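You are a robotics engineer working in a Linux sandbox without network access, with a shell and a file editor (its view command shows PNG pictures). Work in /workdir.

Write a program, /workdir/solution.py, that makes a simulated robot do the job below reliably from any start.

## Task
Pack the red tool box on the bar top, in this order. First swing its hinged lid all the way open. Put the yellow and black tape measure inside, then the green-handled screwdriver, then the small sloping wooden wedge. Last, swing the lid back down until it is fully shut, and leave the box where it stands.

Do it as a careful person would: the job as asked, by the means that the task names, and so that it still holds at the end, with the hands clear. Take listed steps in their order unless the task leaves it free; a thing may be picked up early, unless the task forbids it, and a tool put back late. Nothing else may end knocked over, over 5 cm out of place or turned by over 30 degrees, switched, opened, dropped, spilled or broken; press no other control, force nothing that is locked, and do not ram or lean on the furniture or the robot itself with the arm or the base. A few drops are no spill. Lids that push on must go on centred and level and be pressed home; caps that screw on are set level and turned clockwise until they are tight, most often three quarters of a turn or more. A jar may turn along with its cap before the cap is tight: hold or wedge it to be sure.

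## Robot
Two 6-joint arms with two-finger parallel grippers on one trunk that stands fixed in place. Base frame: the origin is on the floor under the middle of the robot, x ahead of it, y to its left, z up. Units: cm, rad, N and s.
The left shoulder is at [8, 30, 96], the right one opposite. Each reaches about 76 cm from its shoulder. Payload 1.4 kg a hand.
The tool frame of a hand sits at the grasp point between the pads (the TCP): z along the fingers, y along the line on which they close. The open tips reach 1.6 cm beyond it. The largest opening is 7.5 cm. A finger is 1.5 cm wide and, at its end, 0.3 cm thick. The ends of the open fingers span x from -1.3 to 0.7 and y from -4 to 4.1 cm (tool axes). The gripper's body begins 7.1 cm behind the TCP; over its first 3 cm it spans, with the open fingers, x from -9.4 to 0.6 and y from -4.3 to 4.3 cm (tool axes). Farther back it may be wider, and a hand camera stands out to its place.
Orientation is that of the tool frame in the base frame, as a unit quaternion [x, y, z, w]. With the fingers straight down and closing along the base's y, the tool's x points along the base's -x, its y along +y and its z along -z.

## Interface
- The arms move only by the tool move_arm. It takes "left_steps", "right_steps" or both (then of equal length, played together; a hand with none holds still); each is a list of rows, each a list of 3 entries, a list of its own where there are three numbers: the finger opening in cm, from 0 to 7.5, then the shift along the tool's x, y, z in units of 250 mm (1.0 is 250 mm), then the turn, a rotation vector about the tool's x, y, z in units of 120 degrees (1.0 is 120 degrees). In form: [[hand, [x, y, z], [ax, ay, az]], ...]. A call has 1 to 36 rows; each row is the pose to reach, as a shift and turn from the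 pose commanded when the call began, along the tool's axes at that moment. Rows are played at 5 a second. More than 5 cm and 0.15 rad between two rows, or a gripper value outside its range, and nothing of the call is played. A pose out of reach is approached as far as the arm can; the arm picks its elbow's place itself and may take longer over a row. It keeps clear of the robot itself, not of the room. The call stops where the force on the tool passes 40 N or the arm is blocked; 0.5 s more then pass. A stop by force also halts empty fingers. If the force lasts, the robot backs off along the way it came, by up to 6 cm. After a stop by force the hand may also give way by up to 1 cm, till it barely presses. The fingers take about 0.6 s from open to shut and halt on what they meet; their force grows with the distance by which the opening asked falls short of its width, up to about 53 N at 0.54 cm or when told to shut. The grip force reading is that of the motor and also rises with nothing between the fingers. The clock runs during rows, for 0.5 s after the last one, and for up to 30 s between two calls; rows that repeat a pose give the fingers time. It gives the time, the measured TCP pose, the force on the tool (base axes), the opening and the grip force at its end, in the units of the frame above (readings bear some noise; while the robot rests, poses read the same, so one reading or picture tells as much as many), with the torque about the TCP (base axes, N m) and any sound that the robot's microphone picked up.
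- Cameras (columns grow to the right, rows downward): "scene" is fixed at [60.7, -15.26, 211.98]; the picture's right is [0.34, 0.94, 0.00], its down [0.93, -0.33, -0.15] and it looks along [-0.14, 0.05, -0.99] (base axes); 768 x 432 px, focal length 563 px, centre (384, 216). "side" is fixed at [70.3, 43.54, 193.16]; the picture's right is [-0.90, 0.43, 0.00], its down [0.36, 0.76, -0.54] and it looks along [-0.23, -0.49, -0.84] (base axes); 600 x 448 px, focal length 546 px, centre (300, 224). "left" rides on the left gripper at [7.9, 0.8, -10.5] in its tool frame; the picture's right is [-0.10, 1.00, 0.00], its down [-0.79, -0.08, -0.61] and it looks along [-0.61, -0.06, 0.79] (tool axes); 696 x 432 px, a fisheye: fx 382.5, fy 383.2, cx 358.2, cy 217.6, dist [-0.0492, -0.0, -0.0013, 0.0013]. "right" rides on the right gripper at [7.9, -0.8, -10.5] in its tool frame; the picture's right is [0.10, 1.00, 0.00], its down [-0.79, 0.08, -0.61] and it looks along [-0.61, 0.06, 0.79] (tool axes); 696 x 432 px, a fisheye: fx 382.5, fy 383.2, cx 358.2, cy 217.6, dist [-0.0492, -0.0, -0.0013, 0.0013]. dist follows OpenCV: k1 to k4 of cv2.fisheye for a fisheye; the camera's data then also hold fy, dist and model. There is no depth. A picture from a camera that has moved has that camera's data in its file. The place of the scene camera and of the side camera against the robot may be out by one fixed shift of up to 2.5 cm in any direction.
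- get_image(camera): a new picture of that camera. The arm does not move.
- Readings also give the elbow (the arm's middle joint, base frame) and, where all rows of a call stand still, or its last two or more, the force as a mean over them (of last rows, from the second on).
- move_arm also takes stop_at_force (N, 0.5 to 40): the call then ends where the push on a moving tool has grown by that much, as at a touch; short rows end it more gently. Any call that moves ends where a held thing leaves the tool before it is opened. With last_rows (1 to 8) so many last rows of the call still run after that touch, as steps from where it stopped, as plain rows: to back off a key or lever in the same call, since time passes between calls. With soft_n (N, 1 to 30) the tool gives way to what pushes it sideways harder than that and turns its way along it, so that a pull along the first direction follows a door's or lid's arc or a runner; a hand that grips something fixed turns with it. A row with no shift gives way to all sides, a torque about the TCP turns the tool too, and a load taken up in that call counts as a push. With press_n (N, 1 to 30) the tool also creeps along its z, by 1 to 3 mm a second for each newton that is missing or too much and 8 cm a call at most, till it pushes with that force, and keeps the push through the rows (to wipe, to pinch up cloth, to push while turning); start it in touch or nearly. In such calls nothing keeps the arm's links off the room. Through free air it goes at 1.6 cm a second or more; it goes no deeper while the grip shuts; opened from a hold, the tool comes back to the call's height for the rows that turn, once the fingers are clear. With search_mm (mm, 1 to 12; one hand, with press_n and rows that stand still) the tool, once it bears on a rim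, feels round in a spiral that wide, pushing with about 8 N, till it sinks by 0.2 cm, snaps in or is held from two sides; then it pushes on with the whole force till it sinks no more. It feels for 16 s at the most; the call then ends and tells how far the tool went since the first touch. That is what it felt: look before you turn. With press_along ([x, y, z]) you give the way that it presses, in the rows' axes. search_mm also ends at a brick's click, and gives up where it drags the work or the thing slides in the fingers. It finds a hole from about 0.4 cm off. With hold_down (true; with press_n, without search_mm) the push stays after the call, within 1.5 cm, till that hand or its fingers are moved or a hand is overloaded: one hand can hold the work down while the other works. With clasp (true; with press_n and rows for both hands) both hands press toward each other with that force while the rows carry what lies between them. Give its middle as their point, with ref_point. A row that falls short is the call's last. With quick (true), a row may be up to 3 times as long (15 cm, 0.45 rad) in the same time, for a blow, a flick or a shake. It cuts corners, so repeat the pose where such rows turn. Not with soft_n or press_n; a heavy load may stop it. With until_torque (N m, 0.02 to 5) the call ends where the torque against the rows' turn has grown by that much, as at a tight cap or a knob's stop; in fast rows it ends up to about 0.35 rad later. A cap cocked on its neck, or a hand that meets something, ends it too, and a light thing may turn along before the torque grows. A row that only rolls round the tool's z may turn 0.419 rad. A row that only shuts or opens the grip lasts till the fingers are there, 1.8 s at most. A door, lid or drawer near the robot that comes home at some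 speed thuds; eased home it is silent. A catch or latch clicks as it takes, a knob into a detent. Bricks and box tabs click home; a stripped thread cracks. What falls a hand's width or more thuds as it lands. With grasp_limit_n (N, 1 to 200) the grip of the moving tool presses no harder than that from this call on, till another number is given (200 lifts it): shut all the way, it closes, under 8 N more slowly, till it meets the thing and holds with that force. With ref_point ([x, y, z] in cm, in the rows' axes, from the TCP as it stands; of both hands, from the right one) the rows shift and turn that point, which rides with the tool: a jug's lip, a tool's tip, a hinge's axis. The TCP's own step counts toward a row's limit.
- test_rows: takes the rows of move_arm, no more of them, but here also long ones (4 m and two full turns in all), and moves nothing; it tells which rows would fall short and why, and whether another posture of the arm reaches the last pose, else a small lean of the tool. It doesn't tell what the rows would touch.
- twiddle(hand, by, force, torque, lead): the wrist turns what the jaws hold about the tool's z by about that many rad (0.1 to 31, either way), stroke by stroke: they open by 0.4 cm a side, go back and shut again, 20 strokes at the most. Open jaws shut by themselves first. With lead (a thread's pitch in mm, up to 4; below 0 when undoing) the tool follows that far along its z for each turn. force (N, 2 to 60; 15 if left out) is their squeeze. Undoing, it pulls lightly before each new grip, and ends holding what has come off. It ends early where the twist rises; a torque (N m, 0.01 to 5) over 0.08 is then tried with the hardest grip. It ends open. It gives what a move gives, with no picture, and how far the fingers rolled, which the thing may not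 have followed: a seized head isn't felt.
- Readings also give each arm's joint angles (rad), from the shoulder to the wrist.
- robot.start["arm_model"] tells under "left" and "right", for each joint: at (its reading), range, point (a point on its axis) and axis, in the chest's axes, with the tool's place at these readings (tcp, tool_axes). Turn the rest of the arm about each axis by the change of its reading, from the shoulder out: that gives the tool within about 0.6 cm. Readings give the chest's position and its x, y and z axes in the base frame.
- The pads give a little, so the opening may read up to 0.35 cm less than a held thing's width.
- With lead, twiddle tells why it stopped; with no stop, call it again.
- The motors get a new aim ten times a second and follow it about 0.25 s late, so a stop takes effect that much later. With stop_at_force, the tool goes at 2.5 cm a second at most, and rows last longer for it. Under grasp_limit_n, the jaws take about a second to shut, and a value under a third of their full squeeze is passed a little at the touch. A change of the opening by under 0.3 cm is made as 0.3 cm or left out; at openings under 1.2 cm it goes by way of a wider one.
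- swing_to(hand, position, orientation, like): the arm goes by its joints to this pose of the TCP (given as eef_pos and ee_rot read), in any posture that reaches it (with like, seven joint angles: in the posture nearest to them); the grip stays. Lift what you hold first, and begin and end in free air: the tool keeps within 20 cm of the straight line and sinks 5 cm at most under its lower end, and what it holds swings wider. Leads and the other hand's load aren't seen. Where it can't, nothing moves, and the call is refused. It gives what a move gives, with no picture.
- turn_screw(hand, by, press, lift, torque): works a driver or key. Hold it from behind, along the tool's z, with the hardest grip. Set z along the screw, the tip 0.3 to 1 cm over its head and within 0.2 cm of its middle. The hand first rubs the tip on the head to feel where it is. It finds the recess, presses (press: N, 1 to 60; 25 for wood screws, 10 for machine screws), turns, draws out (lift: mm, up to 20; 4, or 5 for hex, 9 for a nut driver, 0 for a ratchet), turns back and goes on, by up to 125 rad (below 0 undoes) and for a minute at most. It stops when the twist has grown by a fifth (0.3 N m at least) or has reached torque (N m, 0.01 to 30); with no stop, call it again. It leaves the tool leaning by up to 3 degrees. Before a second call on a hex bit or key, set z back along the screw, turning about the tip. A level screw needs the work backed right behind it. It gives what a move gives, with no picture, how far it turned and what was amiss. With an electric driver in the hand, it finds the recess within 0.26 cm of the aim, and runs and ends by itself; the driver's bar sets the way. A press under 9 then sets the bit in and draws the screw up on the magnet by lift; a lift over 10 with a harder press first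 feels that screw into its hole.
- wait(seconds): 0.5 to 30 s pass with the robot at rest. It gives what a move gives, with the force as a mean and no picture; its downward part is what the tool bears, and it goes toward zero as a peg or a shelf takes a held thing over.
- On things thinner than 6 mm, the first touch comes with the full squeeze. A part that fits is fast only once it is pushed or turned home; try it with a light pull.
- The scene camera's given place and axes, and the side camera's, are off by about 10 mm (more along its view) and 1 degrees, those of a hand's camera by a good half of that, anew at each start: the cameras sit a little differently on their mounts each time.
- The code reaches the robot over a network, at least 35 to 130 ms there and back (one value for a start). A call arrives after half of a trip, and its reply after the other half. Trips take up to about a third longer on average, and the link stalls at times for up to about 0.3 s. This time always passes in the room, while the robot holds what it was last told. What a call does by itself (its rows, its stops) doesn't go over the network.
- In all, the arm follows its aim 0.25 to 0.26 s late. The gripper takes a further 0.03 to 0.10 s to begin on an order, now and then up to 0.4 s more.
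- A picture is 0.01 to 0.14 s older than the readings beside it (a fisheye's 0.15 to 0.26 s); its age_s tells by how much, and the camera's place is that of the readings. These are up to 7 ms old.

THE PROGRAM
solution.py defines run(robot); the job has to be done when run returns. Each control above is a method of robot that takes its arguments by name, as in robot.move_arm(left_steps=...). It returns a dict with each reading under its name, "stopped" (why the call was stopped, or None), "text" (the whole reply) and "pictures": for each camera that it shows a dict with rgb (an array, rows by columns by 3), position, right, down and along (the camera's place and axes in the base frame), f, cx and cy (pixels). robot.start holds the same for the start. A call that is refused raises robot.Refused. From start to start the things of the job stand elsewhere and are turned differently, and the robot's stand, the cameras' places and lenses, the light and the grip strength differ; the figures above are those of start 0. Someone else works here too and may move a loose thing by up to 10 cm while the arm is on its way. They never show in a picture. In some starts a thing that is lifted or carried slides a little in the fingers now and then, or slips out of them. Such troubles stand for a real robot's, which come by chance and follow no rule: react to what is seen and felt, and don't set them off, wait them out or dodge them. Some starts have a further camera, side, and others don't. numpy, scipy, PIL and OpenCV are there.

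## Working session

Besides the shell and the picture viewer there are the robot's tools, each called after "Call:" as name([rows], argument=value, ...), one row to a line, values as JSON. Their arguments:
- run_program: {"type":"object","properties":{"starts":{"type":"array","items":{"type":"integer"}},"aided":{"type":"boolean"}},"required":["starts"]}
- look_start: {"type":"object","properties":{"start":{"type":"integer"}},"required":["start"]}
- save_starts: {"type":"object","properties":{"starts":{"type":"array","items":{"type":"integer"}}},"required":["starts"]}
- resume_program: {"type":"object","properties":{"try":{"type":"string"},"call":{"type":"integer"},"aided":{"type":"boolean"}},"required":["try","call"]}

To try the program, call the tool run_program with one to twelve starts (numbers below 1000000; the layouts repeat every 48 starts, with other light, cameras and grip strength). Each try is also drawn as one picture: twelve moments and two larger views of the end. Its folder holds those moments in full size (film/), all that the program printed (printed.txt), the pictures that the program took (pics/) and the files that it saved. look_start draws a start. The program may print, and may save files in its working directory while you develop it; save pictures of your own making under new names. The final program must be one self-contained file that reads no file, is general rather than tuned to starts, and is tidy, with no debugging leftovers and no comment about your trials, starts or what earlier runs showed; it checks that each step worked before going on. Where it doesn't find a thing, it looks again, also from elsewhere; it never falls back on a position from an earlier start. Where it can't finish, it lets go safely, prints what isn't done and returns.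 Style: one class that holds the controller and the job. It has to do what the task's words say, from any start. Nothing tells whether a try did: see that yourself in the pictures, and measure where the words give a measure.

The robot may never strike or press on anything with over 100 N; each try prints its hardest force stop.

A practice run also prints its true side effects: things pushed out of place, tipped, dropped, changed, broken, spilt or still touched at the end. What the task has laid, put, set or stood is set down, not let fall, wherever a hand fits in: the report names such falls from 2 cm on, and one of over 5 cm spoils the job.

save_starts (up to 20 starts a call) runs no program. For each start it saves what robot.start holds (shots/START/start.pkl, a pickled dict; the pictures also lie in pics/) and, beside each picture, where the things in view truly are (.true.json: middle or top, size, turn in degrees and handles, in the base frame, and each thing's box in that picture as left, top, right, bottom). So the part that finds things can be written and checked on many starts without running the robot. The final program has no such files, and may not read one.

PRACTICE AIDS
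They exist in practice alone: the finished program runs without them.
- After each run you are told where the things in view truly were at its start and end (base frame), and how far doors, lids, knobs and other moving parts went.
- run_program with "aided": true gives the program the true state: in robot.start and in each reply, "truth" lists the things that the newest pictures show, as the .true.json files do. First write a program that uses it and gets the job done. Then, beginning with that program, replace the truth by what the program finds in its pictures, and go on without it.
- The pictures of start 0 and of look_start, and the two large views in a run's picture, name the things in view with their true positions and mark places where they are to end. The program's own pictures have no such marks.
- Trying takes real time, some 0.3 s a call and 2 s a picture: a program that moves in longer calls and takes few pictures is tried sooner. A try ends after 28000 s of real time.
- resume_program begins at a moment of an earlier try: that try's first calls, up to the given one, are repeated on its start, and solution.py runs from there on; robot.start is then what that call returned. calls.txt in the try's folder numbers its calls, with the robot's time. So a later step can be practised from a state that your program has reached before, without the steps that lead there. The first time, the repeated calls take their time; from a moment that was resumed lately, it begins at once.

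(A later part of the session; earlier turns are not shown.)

```bash
cd /workdir && cat src/a_head.py src/a2_fit.py src/b_model.py
```

```text
"""Packs the tool box: opens the lid, puts in tape measure, screwdriver and wedge, shuts the lid.

Lengths are in cm.  Poses are 4 x 4 matrices in the base frame; most helpers also take stacks of them.
The box frame has its origin under the middle of the box, x along the hinge and y toward the lid's lip.
"""
from types import SimpleNamespace as Record

import cv2
import numpy as np
from numpy import radians
from numpy.linalg import inv, norm
from scipy.optimize import least_squares
from scipy.spatial import ConvexHull
from scipy.spatial.transform import Rotation

# ---------------------------------------------------------------- geometry


def turn(axis, angle):
    """Rotation about the x (0), y (1) or z (2) axis."""
    angle = np.asarray(angle, float)
    pose = np.tile(np.eye(4), angle.shape + (1, 1))
    i, j = (axis + 1) % 3, (axis + 2) % 3
    pose[..., i, i] = pose[..., j, j] = np.cos(angle)
    pose[..., j, i] = np.sin(angle)
    pose[..., i, j] = -np.sin(angle)
    return pose


def shift(*offset):
    """Translation, given as one vector or as x, y and z."""
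    offset = np.asarray(offset[0]) if len(offset) == 1 else np.stack(np.broadcast_arrays(*offset), -1)
    pose = np.tile(np.eye(4), offset.shape[:-1] + (1, 1))
    pose[..., :3, 3] = offset
    return pose


def twist(vector):
    """Pose from a shift and a rotation vector."""
    vector = np.asarray(vector, float)
    pose = shift(vector[..., :3])
    pose[..., :3, :3] = Rotation.from_rotvec(vector[..., 3:6]).as_matrix()
    return pose


def untwist(pose):
    """Shift and rotation vector of a pose."""
    return np.concatenate([pose[..., :3, 3], Rotation.from_matrix(pose[..., :3, :3]).as_rotvec()], -1)


def aim(heading, tilt, roll=0):
    """Tool orientation: fingers tilted from straight down toward a heading, then rolled (degrees)."""
    return turn(2, radians(heading)) @ turn(1, np.pi - radians(tilt)) @ turn(2, radians(roll))


def carry(pose, points):
    """Points given in a pose's frame, in the frame outside it."""
    origin = pose[..., None, :3, 3] if pose.ndim > 2 else pose[:3, 3]
    return np.asarray(points, float) @ np.swapaxes(pose[..., :3, :3], -1, -2) + origin


def between(first, last, count):
    """Poses evenly along the straight way from one pose to another, without the first."""
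    return first @ twist(np.linspace(0, 1, count + 1)[1:, None] * untwist(inv(first) @ last))


def curves(knots, count):
    """Evenly spaced points on the smooth curves that are laid down by sets of five knots."""
    def at(t):
        return ([1, 4, 6, 4, 1] * t[..., None] ** np.arange(5) * (1 - t[..., None]) ** np.arange(4, -1, -1)) @ knots

    fine = np.linspace(0, 1, 60)
    lengths = np.cumsum(norm(np.diff(at(fine), axis=1, prepend=knots[:, :1]), axis=-1) + 1e-9, 1)
    return at(np.array([np.interp(np.linspace(0, length[-1], count), length, fine) for length in lengths]))


def unit(vector):
    """A vector scaled to length 1."""
    return vector / (norm(vector, axis=-1, keepdims=True) + 1e-12)


def grid(*axes):
    """All combinations of the values on the axes, one to a row."""
    return np.stack([axis.ravel() for axis in np.meshgrid(*axes, indexing="ij")], -1).astype(float)


def bound(pose, balls):
    """The block (pose, half sizes) around balls given as rows of x, y, z, radius."""
    low, high = (balls[:, :3] - balls[:, 3:]).min(0), (balls[:, :3] + balls[:, 3:]).max(0)
    return pose @ shift((low + high) / 2), (high - low) / 2


def distance(points, pose, half):
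    """Signed distance from points to a block."""
    over = abs(carry(inv(pose), points)) - half
    deepest = np.maximum(np.maximum(over[..., 0], over[..., 1]), over[..., 2])
    over = np.maximum(over, 0)
    return np.sqrt(np.einsum("...i,...i", over, over)) + np.minimum(deepest, 0)


def climb(random, rate, samples, spread, rounds, keep=None, brood=12):
    """Improves rows of parameters, or the best few of them, by ever smaller random changes; the best come first.

    rate gives the costs of rows, and spread is the size of the first changes.  Returns the rows and their costs."""
    costs = rate(samples)
    order = np.argsort(costs)[:keep]
    values, costs, strides = samples[order], costs[order], 0 * samples[order]
    for size in np.geomspace(1, 0.1, rounds):
        boldness, momentum = random.uniform(0, 1.4, (2, brood, len(values), 1))
        tries = values + size * boldness * spread * random.normal(size=(brood, *values.shape)) + momentum * strides
        rated = rate(tries.reshape(-1, values.shape[1])).reshape(brood, -1)
        strides = (tries[rated.argmin(0), np.arange(len(values))] - values) * (rated.min(0) < costs)[:, None]
        values, costs = values + strides, np.minimum(costs, rated.min(0))
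    return values[np.argsort(costs)], np.sort(costs)


def short(value, enough):
    """By how much a value falls short."""
    return np.maximum(enough - value, 0)


# ---------------------------------------------------------------- the arms

LOWEST = np.array([-2.583, -1.536, 0.035, -1.536, 0.035, -2.059])
HIGHEST = np.array([3.019, 2.059, 3.054, 1.536, 3.107, 2.059])
FREE_LOW = LOWEST + [0.05, 0.05, 0.52, 0.05, 0.2, 0.05]      # short of a stretched elbow or a folded wrist
FREE_HIGH = HIGHEST - [0.05, 0.05, 0.1, 0.05, 0.2, 0.05]
FRICTION = np.array([4, 10, 5, 6, 6, 5]) * 1e-3              # rad by which each joint trails its command
STIFFNESS = np.array([80, 80, 80, 10, 10, 10]) * 100         # N cm per rad
MOST_BIAS = np.array([0.03, 0.05, 0.05, 0.14, 0.14, 0.06])   # rad that a command may add against sag
WIDE = 7.5                                                   # the largest opening
TIP = 1.6                                                    # from the TCP to the fingertips


def chain(side, q):
    """Frames of upper arm, forearm, wrist and tool; side is 1 for the right arm and -1 for the left."""
    upper = shift(6, -30 * side, 96) @ turn(2, side * q[..., 0]) @ shift(2, 0, 0) @ turn(1, q[..., 1])
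    fore = upper @ shift(0, 0, 26.4) @ turn(1, q[..., 2] - np.pi / 2)
    wrist = fore @ shift(24.5, 0, 6) @ turn(1, q[..., 3])
    flange = wrist @ shift(7.4, 0, 0) @ turn(2, side * (np.pi / 2 - q[..., 4])) @ turn(0, side * q[..., 5])
    return upper, fore, wrist, flange @ (shift(16.63, 0, -4.4) @ turn(1, np.pi / 2))


def unchain(side, tool):
    """Joint angles that give a tool pose; the farther it is out of reach, the more the elbow overstretches."""
    centre = tool[..., :3, 3] - 16.63 * tool[..., :3, 2] - 4.4 * tool[..., :3, 0] - [6, -30 * side, 96]
    yaw = np.arctan2(centre[..., 1], centre[..., 0])
    flange = turn(2, -yaw) @ tool @ turn(1, -np.pi / 2)
    swing = np.arcsin(np.clip(flange[..., 1, 0], -1, 1))
    pitch = np.arctan2(-flange[..., 2, 0], flange[..., 0, 0])
    rest = turn(2, -swing) @ turn(1, -pitch) @ flange
    out = np.hypot(centre[..., 0], centre[..., 1]) - 2 - 7.4 * np.cos(pitch)
    up = centre[..., 2] + 7.4 * np.sin(pitch)
    upper, fore = 26.4, np.hypot(24.5, 6)
    cosine = (out ** 2 + up ** 2 - upper ** 2 - fore ** 2) / (2 * upper * fore)
    bend = np.arccos(np.clip(cosine, -1, 1))
    shoulder = np.arctan2(out, up) - np.arctan2(fore * np.sin(bend), upper + fore * np.cos(bend))
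    elbow = bend + np.arctan2(6, 24.5)
    return np.stack([side * yaw, shoulder, elbow - np.maximum(cosine - 1, 0), pitch - shoulder - elbow + np.pi / 2,
                     np.pi / 2 - side * swing, side * np.arctan2(rest[..., 2, 1], rest[..., 1, 1])], -1)


def arm_balls(opening):
    """The arm's bulk as (link, balls); the last two entries are the fingers and their ends."""
    def pair(*balls):
        return [[x, way * (opening / 2 + y), z, radius] for x, y, z, radius in balls for way in (1, -1)]

    parts = [(0, [[0, 0, z, 4] for z in (12, 19, 26.4)]),
             (1, [[x, 0, 6, 3.4] for x in (4, 9, 14, 19, 24.5)]),
             (2, [[3, 0, 3, 3.2], [7.4, 0, 6.3, 4]]),
             (3, [[-4.4, 0, z, 3.2] for z in (-11, -15, -19)]),
             (3, [[8.8, 0, -11.7, 2]] + [[x, 0, -12, 1] for x in (0.5, 3, 5.5)]),
             (3, [[x, y, -8.3, 1.5] for x in (-0.7, -4.4, -8.1) for y in (-3.3, 0, 3.3)]),
             (3, pair((-0.5, 0.6, -4, 1.1), (-0.6, 0.9, -6, 1.2), (-3.2, 0.7, -4.3, 1.2), (-5.8, 0.9, -5.8, 1.1),
                      (-8.4, 0.9, -6.6, 1))),
             (3, pair((0.35, 0.15, 1.25, 0.35), (-0.4, 0.15, 1.25, 0.35), (-0.2, 0.2, -0.3, 0.8),
                      (-0.7, 0.4, -2, 1.1)))]
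    return [(link, np.array(balls, float)) for link, balls in parts]


# ---------------------------------------------------------------- pictures


def camera_pose(picture):
    """The pose that a picture states for its camera."""
    axes = np.array([picture["right"], picture["down"], picture["along"]], float).T
    return twist(np.r_[picture["position"], Rotation.from_matrix(axes).as_rotvec()])


def fisheye(picture, angle):
    """Distance from the picture's middle, in focal lengths, of a ray at this angle from the axis."""
    return angle * (1 + sum(k * angle ** (2 * i + 2) for i, k in enumerate(picture["dist"])))


def rays(picture, pixels):
    """Directions, in the camera's frame, in which pixels look."""
    flat = (np.asarray(pixels) + 0.5 - [picture["cx"], picture["cy"]]) / [picture["f"], picture.get("fy", picture["f"])]
    radius = norm(flat, axis=-1, keepdims=True)
    angle = np.arctan(radius)
    if picture.get("model") == "fisheye":
        table = np.linspace(0, 1.6, 400)
        angle = np.interp(radius, fisheye(picture, table), table)
    return np.concatenate([unit(flat) * np.sin(angle), np.cos(angle)], -1)


def project(picture, points):
    """Pixels at which points in the camera's frame appear."""
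    angle = np.minimum(np.arctan2(norm(points[..., :2], axis=-1, keepdims=True), points[..., 2:]), 1.5)
    radius = fisheye(picture, angle) if picture.get("model") == "fisheye" else np.tan(angle)
    return (unit(points[..., :2]) * radius * [picture["f"], picture.get("fy", picture["f"])]
            + [picture["cx"] - 0.5, picture["cy"] - 0.5])


def solid(points):
    """The convex body around points: its corners, faces, and edges with the two faces that meet there."""
    hull = ConvexHull(points, qhull_options="QJ Pp")
    edges = np.array([(face, other, *np.delete(hull.simplices[face], k))
                      for face, others in enumerate(hull.neighbors) for k, other in enumerate(others) if face < other])
    return Record(corners=hull.points, faces=hull.equations, planes=np.unique(hull.equations.round(3), axis=0),
                  sides=edges[:, :2], edges=hull.points[edges[:, 2:]])


def rim(body, pose):
    """The edges of a body's silhouette, in its own frame, when it has this pose in a camera's frame."""
    facing = body.faces @ inv(pose)[:, 3] > 0
    return body.edges[facing[body.sides[:, 0]] != facing[body.sides[:, 1]]]


def paint(picture, body, pose, margin=0):
    """The mask that a body with this pose in the camera's frame covers, with so many more pixels on each side."""
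    mask = np.zeros(np.add(picture["rgb"].shape[:2], 2 * margin), "u1")
    middle = project(picture, carry(pose, body.corners.mean(0)))
    for first, last in carry(pose, rim(body, pose)):
        fan = np.vstack([project(picture, np.linspace(first, last, 2 + int(norm(last - first) / 2))), middle]) + margin
        cv2.fillPoly(mask, [(np.clip(fan, -4000, 4000) * 16).astype("i4")], 1, shift=4)
    return mask > 0


def sample(image, pixels):
    """An image's values at pixels; beyond its border, those on the border."""
    pixels = np.clip(pixels.round(), 0, np.array(image.shape[::-1]) - 1).astype(int)
    return image[pixels[..., 1], pixels[..., 0]]


def nearness(body, poses, directions):
    """One over the distance at which rays meet a body, for a stack of its poses in the camera's frame; else 0."""
    planes = body.planes @ inv(poses)
    slopes, front = -planes[..., :3] / planes[..., 3:], planes[..., 3:] > 0
    directions = np.c_[directions, np.ones(len(directions))].T.astype("f4")
    entries = (np.concatenate([slopes * front, ~front], -1).astype("f4") @ directions).min(-2)
    exits = (np.concatenate([slopes * ~front, 0 * front], -1).astype("f4") @ directions).max(-2)
    return entries * (entries > exits)


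def swell(mask, pixels):
    """A mask grown by so many pixels."""
    return cv2.distanceTransform((~mask).astype("u1"), cv2.DIST_L2, 5) < pixels + 0.5


def opened(mask, pixels):
    """A mask without its specks and thin lines."""
    return cv2.morphologyEx(mask.astype("u1"), cv2.MORPH_OPEN, np.ones((pixels, pixels))) > 0


def outline(picture, mask, hidden, most=200):
    """Rays along a mask's border, each set on the sharpest change of colour, and the outward normals there."""
    contours = cv2.findContours(mask.astype("u1"), cv2.RETR_LIST, cv2.CHAIN_APPROX_NONE)[0]
    pixels = np.vstack([np.zeros((0, 2), int)] + [contour[:, 0] for contour in contours if len(contour) > 12])
    pixels = pixels[~hidden[pixels[:, 1], pixels[:, 0]]]
    pixels = pixels[::1 + len(pixels) // most]
    if not len(pixels):
        return Record(rays=np.zeros((0, 3)), normals=np.zeros((0, 3)), focal=picture["f"])
    slopes = np.gradient(cv2.GaussianBlur(mask.astype("f4"), (0, 0), 1.6))
    out = -unit(np.stack([slope[pixels[:, 1], pixels[:, 0]] for slope in slopes[::-1]], -1))
    steps = np.arange(-2.5, 3.6, 0.5)
    probes = (pixels[:, None] + out[:, None] * steps[:, None]).astype("f4")
    profiles = cv2.remap(cv2.GaussianBlur(picture["rgb"].astype("f4"), (0, 0), 0.7), probes, None, cv2.INTER_LINEAR)
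    change = norm(profiles[:, 2:] - profiles[:, :-2], axis=-1)
    change = np.maximum(change - 0.6 * change.max(1, keepdims=True), 0) + 1e-9
    pixels = pixels + out * (change @ steps[1:-1] / change.sum(1))[:, None]
    directions = rays(picture, pixels)
    normals = unit(np.cross(rays(picture, pixels + out[:, ::-1] * [-1, 1]), directions))
    return Record(rays=directions, normals=normals, focal=picture["f"])


def graze(body, pose, border):
    """By how many pixels a border's rays pass outside a body, the points they pass and the normals there."""
    ends = carry(pose, rim(body, pose))
    if not len(ends):
        return np.full(len(border.rays), 1e3), border.rays, border.normals
    planes = unit(np.cross(ends[:, 0], ends[:, 1]))
    planes *= -np.sign(planes @ carry(pose, body.corners.mean(0)))[:, None]
    gaps = np.where(border.normals @ planes.T > 0.6, border.rays @ planes.T, -1)
    planes, (first, last) = planes[gaps.argmax(1)], ends[gaps.argmax(1)].transpose(1, 0, 2)
    along = np.cross(border.rays, planes)
    share = (first * along).sum(1) / (((first - last) * along).sum(1) + 1e-12)
    points = first + np.clip(share, 0, 1)[:, None] * (last - first)
    beyond = np.maximum(abs((unit(points) * along).sum(1)) - 0.02, 0)
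    return np.copysign(np.hypot(gaps.max(1), beyond), gaps.max(1)) * border.focal, points, planes


def misfit(bodies, pose, border):
    """The same for whichever of several bodies each ray passes most closely."""
    gaps, points, planes = map(np.array, zip(*[graze(body, pose, border) for body in bodies]))
    nearest = abs(gaps).argmin(0), np.arange(len(border.rays))
    return gaps[nearest], points[nearest], planes[nearest]


def fit(place, spread, parts, coarse, rounds=14, start=None):
    """Parameters that lay bodies on borders, and how firmly the borders fix them.

    parts holds (bodies, border); place gives their poses in the camera's frame for a stack of parameters.
    spread is the parameters' likely size, and coarse the misfit in pixels that is likely at first."""
    values = np.zeros(len(spread)) if start is None else np.array(start)
    nudges = 1e-4 * np.vstack([np.zeros(len(spread)), np.eye(len(spread))])
    prior = np.diag(np.power(spread, -2.0))
    for scale in np.maximum(np.geomspace(coarse, 0.8, rounds), 1.5):
        firmness, pull = 0 * prior, prior @ values
        for (bodies, border), poses in zip(parts, place(values + nudges)):
            gaps, points, planes = misfit(bodies, poses[0], border)
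            moves = (carry(poses[1:] @ inv(poses[0]), points) - points) / 1e-4
            slopes = -(moves * planes).sum(-1) / norm(points, axis=1) * border.focal
            weighed = slopes * (0.25 / scale ** 2 / (1 + (gaps / scale) ** 2) ** 2)
            firmness, pull = firmness + weighed @ slopes.T, pull + weighed @ gaps
        values = values - np.linalg.solve(firmness + prior, pull)
    return values, firmness


def agreement(parts, poses, within=2.0):
    """The share of the borders' rays that graze their bodies."""
    gaps = np.concatenate([misfit(bodies, pose, border)[0] for (bodies, border), pose in zip(parts, poses)])
    return (abs(gaps) < within).sum() / (len(gaps) + 5)


def blobs(mask, smallest):
    """The connected parts of a mask that have at least so many pixels, the largest first."""
    count, labels, stats, _ = cv2.connectedComponentsWithStats(mask.astype("u1"))
    order = sorted(range(1, count), key=lambda k: -stats[k, 4])
    return [labels == k for k in order[:8] if stats[k, 4] >= smallest]


def filled(mask):
    """A mask without its holes."""
    contours = cv2.findContours(mask.astype("u1"), cv2.RETR_EXTERNAL, cv2.CHAIN_APPROX_SIMPLE)[0]
    return cv2.drawContours(np.zeros(mask.shape, "u1"), contours, -1, 1, cv2.FILLED) > 0


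def fingertips(grey, expected):
    """The pixels of the two fingertips' inner corners near where they are expected; nan where one isn't clear."""
    found = np.full((2, 2), np.nan)
    for k, (column, row) in enumerate(expected.astype(int)):
        window = cv2.resize(grey[row - 45:row + 60, column - 45:column + 45], None, fx=4, fy=4)
        dark, light = np.percentile(window[-60:], 10), np.percentile(window[:240], 60)
        labels = cv2.connectedComponents((window < (dark + light) / 2).astype("u1"))[1]
        finger = labels == 1 + np.bincount(labels[-1], minlength=2)[1:].argmax()
        top = finger.any(1).argmax()
        widths = finger[top + 24:top + 80].sum(1)
        if light - dark > 60 and 4 < top < 330 and 15 < widths.min() and widths.max() < 130:
            rows = finger[top + 24:top + 64]
            inner = rows.argmax(1) if column == int(expected[:, 0].max()) else 360 - rows[:, ::-1].argmax(1)
            found[k] = column - 45.5 + inner.mean() / 4, row - 45.5 + top / 4
    return found


# ---------------------------------------------------------------- the box and the things


def rounded(length, width, radius, height):
    """Points round a rectangle of these half sizes with round corners."""
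    arc = np.linspace(0, np.pi / 2, 5)
    corner = np.c_[length - radius * (1 - np.cos(arc)), width - radius * (1 - np.sin(arc)), np.full(5, height)]
    return np.vstack([corner * signs for signs in grid((1, -1), (1, -1), (1,))])


def turned(count, *rings):
    """Points on circles about the z axis, each given as radius and height."""
    arc = np.linspace(0, 2 * np.pi, count, endpoint=False)
    return np.array([(radius * np.cos(a), radius * np.sin(a), height) for radius, height in rings for a in arc])


def beads(points, radius):
    """Balls of one radius about points."""
    return np.c_[points, np.full(len(points), radius)]


TOP = 89.5                       # height of the bar top
FLOOR = 0.4                      # of the box's floor over it
RIM = 12.4
HINGE = np.array([0, -10.6, RIM])
AJAR, FULLY_OPEN = 16, 105       # degrees; when it is ajar, one hand passes the lid to the other
PRESS = 5                        # N with which the fingertips bear on a thing to drag it
LID_MOMENT, LID_BALANCE = 72, 67     # N cm of its weight about the hinge at most, and degrees at which it has none
LID = solid(np.vstack([rounded(20.3, 10.45, 1.65, 12.6)] + [
    rounded(20.3 - inset, 10.45 - inset, 1.65 - 0.6 * inset, 16.87 + 1.22 * np.sin(arc))
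    for arc in np.linspace(0, np.pi / 2, 5) for inset in [0.29 + 1.76 * (1 - np.cos(arc))]]))
BODY = solid(np.vstack([rounded(20.25, 10.43, 1.6, RIM), rounded(19.56, 9.85, 1.6, 0.35),
                        rounded(19.16, 9.45, 1.2, 0)]))
PLAIN_GRASPS = grid(range(-55, 56, 11), (0, 1), (0,), (0,), (0,))
CUBE = solid(grid((-1, 1), (-1, 1), (-1, 1)))
MOUTH = solid(grid((-19, 19), (-9, 9), (RIM - 0.1, RIM)))
WALLS = [((0, 10.2, 6.2), (20.3, 0.7, 6.2)), ((0, -10, 6.2), (20.3, 0.5, 6.2)),
         ((19.7, 0, 6.2), (0.6, 10.4, 6.2)), ((-19.7, 0, 6.2), (0.6, 10.4, 6.2))]
LID_BLOCKS = [((0, 0.2, 15.3), (20.3, 10.7, 2.8)), ((0, 0, 19.6), (7.5, 1.5, 1.8))]
FINGER = [solid([(0.7, 0, 1.6), (0.7, 0.25, 1.6), (-0.3, 0, 1.6), (0.7, 0.75, -1), (-2, 0, -2), (0.7, 0, -3)]),
          solid([(0.7, 0, -1), (0.7, 0.75, -1), (-2, 0, -2), (0.7, 2.5, -5.2), (0.7, 2.5, -7), (0.7, 0, -7),
                 (-9.4, 0, -6.5), (-9.4, 2, -6.5)])]


def swung(angle):
    """The lid's pose in the box frame when it is open by so many degrees."""
    return shift(HINGE) @ turn(0, radians(angle)) @ shift(-HINGE)


def new_thing(**facts):
    """A thing to pack, about its centre of mass.

    colour: the mask that shows it; area: the most cm2 of that colour that can show; pass_mark: the score of a good fit;
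    bright and dark: its bodies of that colour, and black ones; spike: points along a thin part;
    corners, balls and blocks: its bulk; spare: blocks that the fingers keep off;
    rests: its ways to lie, the usual one first; tippy: the costs of setting it down tilted about x and y;
    grips: point, leeway along x, closing axis, width, and degrees by which the fingers may be askew."""
    return Record(**{"dark": [], "spike": None, "spare": [], **facts}, pose=None, carried=False, packed=False)


def new_tape():
    """The tape measure; the fingers spare its lock and its hook."""
    lobes = (1.95, 1.02, 2.28), (2.03, -1.39, 2.21), (-2.2, -1.81, 1.84), (-2.39, 1.99, 1.69)
    case = np.vstack([turned(16, (radius, -1.55), (radius, 1.55), (radius - 0.6, -2.2), (radius - 0.6, 2.2)) + [x, y, 0]
                      for x, y, radius in lobes])
    return new_thing(
        name="tape measure", colour="yellow", area=32, pass_mark=0.67, weight=2.0, tippy=(2, 2), corners=case,
        bright=[solid(turned(24, (3.07, 2.24), (3.07, 2.27))), solid(grid((2.7, 3.08), (-3.6, 3.6), (-1.84, 2.26))),
                solid(grid((2.7, 3.08), (-3.6, 3.6), (2.07, 2.27))), solid(grid((4.1, 5.3), (0.7, 1.8), (-0.6, 0.6)))],
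        dark=[solid(case), solid(turned(24, (1.92, 2.4), (1.92, 2.44)))],
        balls=beads(grid((-2.7, 0, 2.9), (-2.2, 0, 2.2), (-0.8, 0.8)), 1.4),
        blocks=[((0.1, 0, 0), (4.1, 3.6, 2.2))], spare=[((4.7, -1.2, 0), (0.6, 3.2, 0.8))],
        rests=[np.eye(4)] + [turn(axis, way * np.pi / 2) for axis in (0, 1) for way in (1, -1)],
        grips=[((0, 0, 0.4), 0.4, (0, 1, 0), 7.1, 0), ((0, 0, 0), 1, (0, 0, 1), 4.4, 10)])


def new_screwdriver():
    """The screwdriver, with its tip toward x."""
    handle = turned(12, (1.3, -7.5), (1.3, 0.9), (0.64, 2.55))[:, ::-1]
    return new_thing(
        name="screwdriver", colour="green", area=26, pass_mark=0.8, weight=0.9, tippy=(0.3, 1),
        corners=np.vstack([handle, turned(4, (0.3, 14.5))[:, ::-1]]),
        bright=[solid(handle)], spike=grid(np.linspace(3.5, 13, 12), (0,), (0,)),
        balls=np.vstack([beads(grid((-6.3, -4, -1.7, 0.6), (0,), (0,)), 1.3),
                         beads(grid(np.arange(3.1, 15, 1.85), (0,), (0,)), 0.4)]),
        blocks=[((-2.5, 0, 0), (5, 1.3, 1.3)), ((8.5, 0, 0), (6, 0.3, 0.3))],
        rests=[np.eye(4)], grips=[((-2.7, 0, 0), 2.5, (0, 1, 0), 2.6, 34)])


def new_wedge():
    """The wedge, with its thick end toward x."""
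    prism = np.array([(x, y, z) for x, z in ((-7.33, -1.67), (3.67, -1.67), (3.67, 3.33)) for y in (-1.8, 1.8)])
    profile = (-6.8, -1.2), (-3.4, -1.2), (0, -1.2), (3.2, -1.2), (3.2, 0.8), (3.2, 2.8), (0, 1.2), (-3.4, -0.4)
    slope = np.arctan2(5, 11)
    return new_thing(
        name="wedge", colour="wood", area=52, pass_mark=0.82, weight=0.6, tippy=(1.5, 1), corners=prism,
        bright=[solid(prism)], balls=beads([(x, y, z) for x, z in profile for y in (-1.3, 1.3)], 0.5),
        blocks=[((0.9, 0, 0.8), (2.8, 1.8, 2.5)), ((-4.6, 0, -0.5), (2.8, 1.8, 1.2))],
        rests=[np.eye(4), turn(0, np.pi / 2), turn(0, -np.pi / 2), turn(1, np.pi + slope), turn(1, np.pi / 2)],
        grips=[((0.6, 0, 0), 1, (0, 1, 0), 3.6, 16),
               ((0, 0, 0), 1, (-np.sin(slope / 2), 0, np.cos(slope / 2)), 3.2, 8)])


def lowest(pose, thing):
    """The height of a thing's lowest point."""
    return (pose[..., 2, :3] @ thing.corners.T).min(-1) + pose[..., 2, 3]


def apart(thing, first, second):
    """The farthest that a point of a thing goes from one pose to another."""
    return norm(carry(first, thing.corners) - carry(second, thing.corners), axis=1).max()


def level(pose):
    """The upright pose on the bar top that is nearest to a pose."""
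    return shift(*pose[:2, 3], TOP) @ turn(2, np.arctan2(pose[1, 0], pose[0, 0]))
```

```bash
cd /workdir && cat src/e_survey.py; cat dev/t46.py; cat dev/t45.py; cat dev/rl.py; cat src/z_inject.py
```

```text
    # ------------------------------------------------------------ getting to know the place

    def survey(self):
        """Finds the box and the things, and learns how the arms and cameras truly stand."""
        for arm in self.arms:
            self.restart(arm)
            self.slide(arm, shift(0, 0, max(0, TOP + 10 - self.tool(arm)[2, 3])) @ self.tool(arm), 3)
        for heading, tilt in ((35, 42), (15, 42), (35, 54)):
            for arm in self.arms:
                self.travel(arm, self.joints(arm, shift(28, -31 * arm.side, 111) @ aim(heading * arm.side, tilt)))
                arm.views.append(self.look(arm))
            fixed = list(self.fixed_views())
            if self.find_box(self.left.views + self.right.views + fixed):
                break
        else:
            raise RuntimeError("the box wasn't found")
        self.calibrate()
        for arm in self.arms:
            self.park(arm)
            arm.views.append(self.look(arm))
            for thing in self.things:
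                self.sight(arm.views[-1], thing)
        for count in (2, 3, 2, 2):
            for arm in self.arms:
                self.circle_box(arm, count)
            if min(self.calibrate()) > 5:
                break
        if min(self.calibrate()) < 4:
            raise RuntimeError("the box wasn't seen clearly")
        self.home = self.box
        for name, view in zip(self.fixed, fixed):
            match = self.match_box(view, self.box, 0, 2.5, 0.02)
            self.fixed[name] = self.box @ inv(match.box) @ view.camera if match.score > 0.6 else None

    def circle_box(self, arm, count):
        """Takes pictures of the box from postures that differ from the earlier ones."""
        points = carry(self.box, grid((-20, -7, 7, 20), (-10, 10), (0, 17)))
        q, _, seen = self.viewpoints(arm, points, 45, 5.5, 15)
        tried = [view.q for view in arm.views]
        for _ in range(count if len(q) else 0):
            novelty = norm((q[:, None] - tried) * [2, 1, 1, 1, 1, 0.6], axis=-1).min(1)
            tried.append(q[(seen.mean(1) + 0.35 * np.minimum(novelty, 1.5)).argmax()])
            if self.travel(arm, tried[-1], 5):
                arm.views.append(self.look(arm))
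        self.park(arm)

    def inspect(self, arm, points, reach, steep):
        """A view of points from about that far, if it can be with no part of the box in between; or None."""
        q, cameras, seen = self.viewpoints(arm, points, reach, 4, steep)
        if not len(q):
            return None
        sightlines = np.linspace(cameras[:, :3, 3], points[-1], 20)[:-2]
        gaps = np.min([distance(sightlines, pose, half)
                       for name, pose, half in self.blocks(arm) if name in ("box", "lid")], (0, 1))
        merit = seen.mean(1) - 0.05 * norm(q - arm.goal, axis=1) - (gaps < 1)
        return self.look(arm) if self.travel(arm, q[merit.argmax()]) else None

    def check_box(self):
        """Measures the box's pose and the lid's angle afresh; what surprises is looked at once more."""
        for arm in self.arms * 3:
            box, lid = self.box, self.lid
            points = carry(box, np.vstack([grid((-20, 0, 20), (-10, 10), (0, RIM)),
                                           carry(swung(lid), grid((-20, 20, 0), (-10, 12), (15,)))]))
            view = self.inspect(arm, points, self.random.uniform(42, 55), 10)
            found = view and self.follow_box(view, (1, 35, 70, FULLY_OPEN), (0.7, 5))
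            self.park(arm)
            if found and abs(self.lid - lid) < 6 and norm((self.box - box)[:3, 3]) < 2.5:
                return
        raise RuntimeError("the box wasn't seen")

    def search(self, thing):
        """Views in which to look for a thing, from the nearest at hand to a sweep over the top."""
        known = self.box[:3, 3] if thing.pose is None else thing.pose[:3, 3]
        arms = sorted(self.arms, key=lambda arm: arm.side * known[1])
        yield self.look(arms[0])
        for arm in arms:
            self.park(arm)
            yield self.look(arm)
        yield from self.fixed_views()
        spots = [known, *carry(self.box, [(-10, 0, 0), (10, 0, 0)]),
                 *grid((self.edge() + 10, self.edge() + 28), known[1] + np.array([-15, 15, -40, 40]), (TOP,))]
        for spot in spots:
            for arm in sorted(self.arms, key=lambda arm: arm.side * spot[1]):
                view = self.inspect(arm, [*spot[:2], TOP + 2] + grid((-7, 7, 0), (-7, 7, 0), (0,)), 30, 30)
                if view:
                    yield view
                    self.park(arm)
        yield from self.fixed_views()

    def locate(self, thing):
        """Finds a thing, and notes whether it is in the box."""
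        over_box = thing.carried and (abs(carry(inv(self.box), thing.pose[:3, 3])[:2]) < [28, 18]).all()
        for view in self.search(thing):
            if self.sight(view, thing):
                thing.packed = self.inside(thing.pose)
                return
            if over_box and self.shows_inside(view, thing):
                thing.packed = True
                return
        if not thing.packed:
            raise RuntimeError(f"the {thing.name} wasn't found")

from rl import *
import re
for f in sorted(glob.glob('/workdir/runs/02[5-8]*/trace.txt')+glob.glob('/workdir/runs/030*/trace.txt')):
    tag=f.split('/')[-2];d=None;o=[]
    L=[re.sub(r' +',' ',l.rstrip()) for l in open(f) if not re.match(r'\[[ 0-9.]*\] *\. ',l)]
    for k0,l in enumerate(L):
        m=re.search(r'> pick\((\w+), screwdriver',l)
        if not m: continue
        j=next(k for k in range(k0,len(L)) if '< pick' in L[k])
        sl=[k for k in range(k0,j) if '0.90) ->' in L[k]]
        if len(sl)<2: continue
        d=d or runlog(tag)
        pic=int([re.search(r'picture (\d+)',L[k]).group(1) for k in range(k0,sl[0]) if 'picture' in L[k]][-1])
        num=lambda s:[float(x) for x in re.findall(r'-?\d+\.?\d*',s)]
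        pos=num(L[sl[-1]].split('<[')[1].split(']')[0]);z=num([L[k] for k in range(k0,sl[0]) if '= sight' in L[k]][-1].split('<[')[1])[2]
        P=restore(d,pic);a={'left':P.left,'right':P.right}[m.group(1)];T=P.tool(a,a.goal).copy();T[:3,3]=pos
        w=[num(L[k].split(' w ')[1])[0] for k in range(sl[-1],j) if ', 0) ->' in L[k]]
        o.append('bite %.2f roll %2.0f tilt %2.0f w %s'%(z-carry(T,[(-.4,0,1.6),(.7,0,1.6)])[:,2].min(),abs(np.degrees(np.arcsin(T[2,1]))),np.degrees(np.arccos(-T[2,2])),w))
    if any(float(x.split()[1])<0.8 for x in o): print(tag,int(tag.split('start')[1])%48,o)
"""same answers from old and new source?"""
import sys,pickle,glob,cv2,numpy as np
d=sys.argv[1]
exec(''.join(open('%s/%s.py'%(d,f)).read() for f in 'a_head a2_fit a3_colour b_model c_motion d_see e_survey f_lid g_plan h_job'.split()))
exec(open('rl.py').read().replace('from off import *',''))
out=[]
for tag,pics in (('028_start110010',(21,36,44)),('028_start300003',(21,34))):
    L=runlog(tag)
    for k,i in enumerate(pics):
        P,v=viewof(L,i);th=P.things[k]
        for j in range(2,16):
            e=L['log'][j]
            if e['cam'] in('left','right'):
                a=P.left if e['cam']=='left' else P.right;a.views.append(P.view(e['p'],a,q=e['state']['arms'][a.name]['q']))
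        out.append(P.sight(v,th));out.append(th.pose.round(4).tolist());m=P.plan(th,[]);out.append((m.kind,round(m.cost,5)))
        out.append(P.foresight(th)(np.array([P.box@shift(x,0,2) for x in(-10,0,10)])).round(5).tolist() if k<2 else 0)
        out.append(P.shows_inside(v,th))
    P,v=viewof(L,20);out.append((P.follow_box(v),round(P.lid,4)));out.append(P.choose_seat().round(3).tolist())
    P=restore(L,14)
    for j in range(0,15):
        e=L['log'][j]
        if e['cam'] in('left','right'):
            a=P.left if e['cam']=='left' else P.right;a.views.append(P.view(e['p'],a,q=e['state']['arms'][a.name]['q']))
    out.append((P.calibrate(),P.left.offsets.round(5).tolist()))
for o in out: print(o)
"""replay helpers for logs written by z_debug"""
from off import *
class Rob:
    Refused=type('Refused',(Exception,),{})
    def __init__(s,start): s.start=start
def runlog(tag):
    f=(glob.glob('/workdir/runs/%s/log.pkl'%tag) or sorted(glob.glob('/workdir/runs/%s*/log.pkl'%tag)))[-1];d=pickle.load(open(f,'rb'))
    for e in d['log']: e['p']['rgb']=cv2.imdecode(e['p']['rgb'],1)
    return d
def restore(d,i):
    P=Packer(Rob(d['start']));s=d['log'][i]['state'];P.box,P.lid,P.fixed=s['box'],s['lid'],dict(s['fixed'])
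    for t in P.things: vars(t).update(s['things'][t.name])
    for a in P.arms:
        vars(a).update(s['arms'][a.name]);a.held=next((t for t in P.things if t.name==a.held),None)
    return P
def viewof(d,i,P=None):
    P=P or restore(d,i);e=d['log'][i];arm={'left':P.left,'right':P.right}.get(e['cam'])
    return P,P.view(e['p'],arm,camera=None if arm else P.fixed.get(e['cam']))


# ======================= development only: made-up troubles, to test the recovery =======================
_rng = np.random.default_rng()
_plan0, _get0 = Packer.plan, _Proxy.__getattr__
_done = set()


def _plan(self, thing, failed):
    if ('moved', thing.name) not in _done and _rng.random() < 0.6:
        for _ in range(100):
            a = _rng.uniform(0, 6.28)
            pose = shift(*(_rng.uniform(3, 10) * np.array([np.cos(a), np.sin(a), 0]))) @ thing.pose @ turn(2, _rng.normal(0, 0.3))
            pts = carry(pose, thing.corners)
            if distance(pts, self.box @ shift(0, -3, 0), (20, 13, 20)).min() > 3 and self.edge() < pts[:, 0].min() and pose[0, 3] < thing.pose[0, 3] + 2:
                self.robot.say('INJECT !! moved', _short(pose)); thing.pose = pose
                break
    _done.add(('moved', thing.name))
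    return _plan0(self, thing, failed)
Packer.plan = _plan


def _get(s, name):
    call = _get0(s, name)
    if name != 'move_arm': return call
    def f(**k):
        (key, rows), = k.items()
        arm = s.P.left if key[0] == 'l' else s.P.right
        if arm.held and rows[0][0] == 0 and ('drop', arm.held.name) not in _done and len(rows) > 6 and _rng.random() < 0.5:
            _done.add(('drop', arm.held.name))
            n = int(_rng.integers(3, len(rows)))
            w = min(arm.width + 1.5, 7.5)
            part = rows[:n] + [[w] + rows[n - 1][1:]] * 4
            r = call(**{key: part[:36]})
            s.P.note(r); s.say('INJECT !! drop', _short(s.P.tool(arm) @ arm.held.in_hand))
            r = call(**{key: [[0.0, [0, 0, 0], [0, 0, 0]]]})
            return dict(r, stopped='slip')
        return call(**k)
    return f
_Proxy.__getattr__ = _get
```

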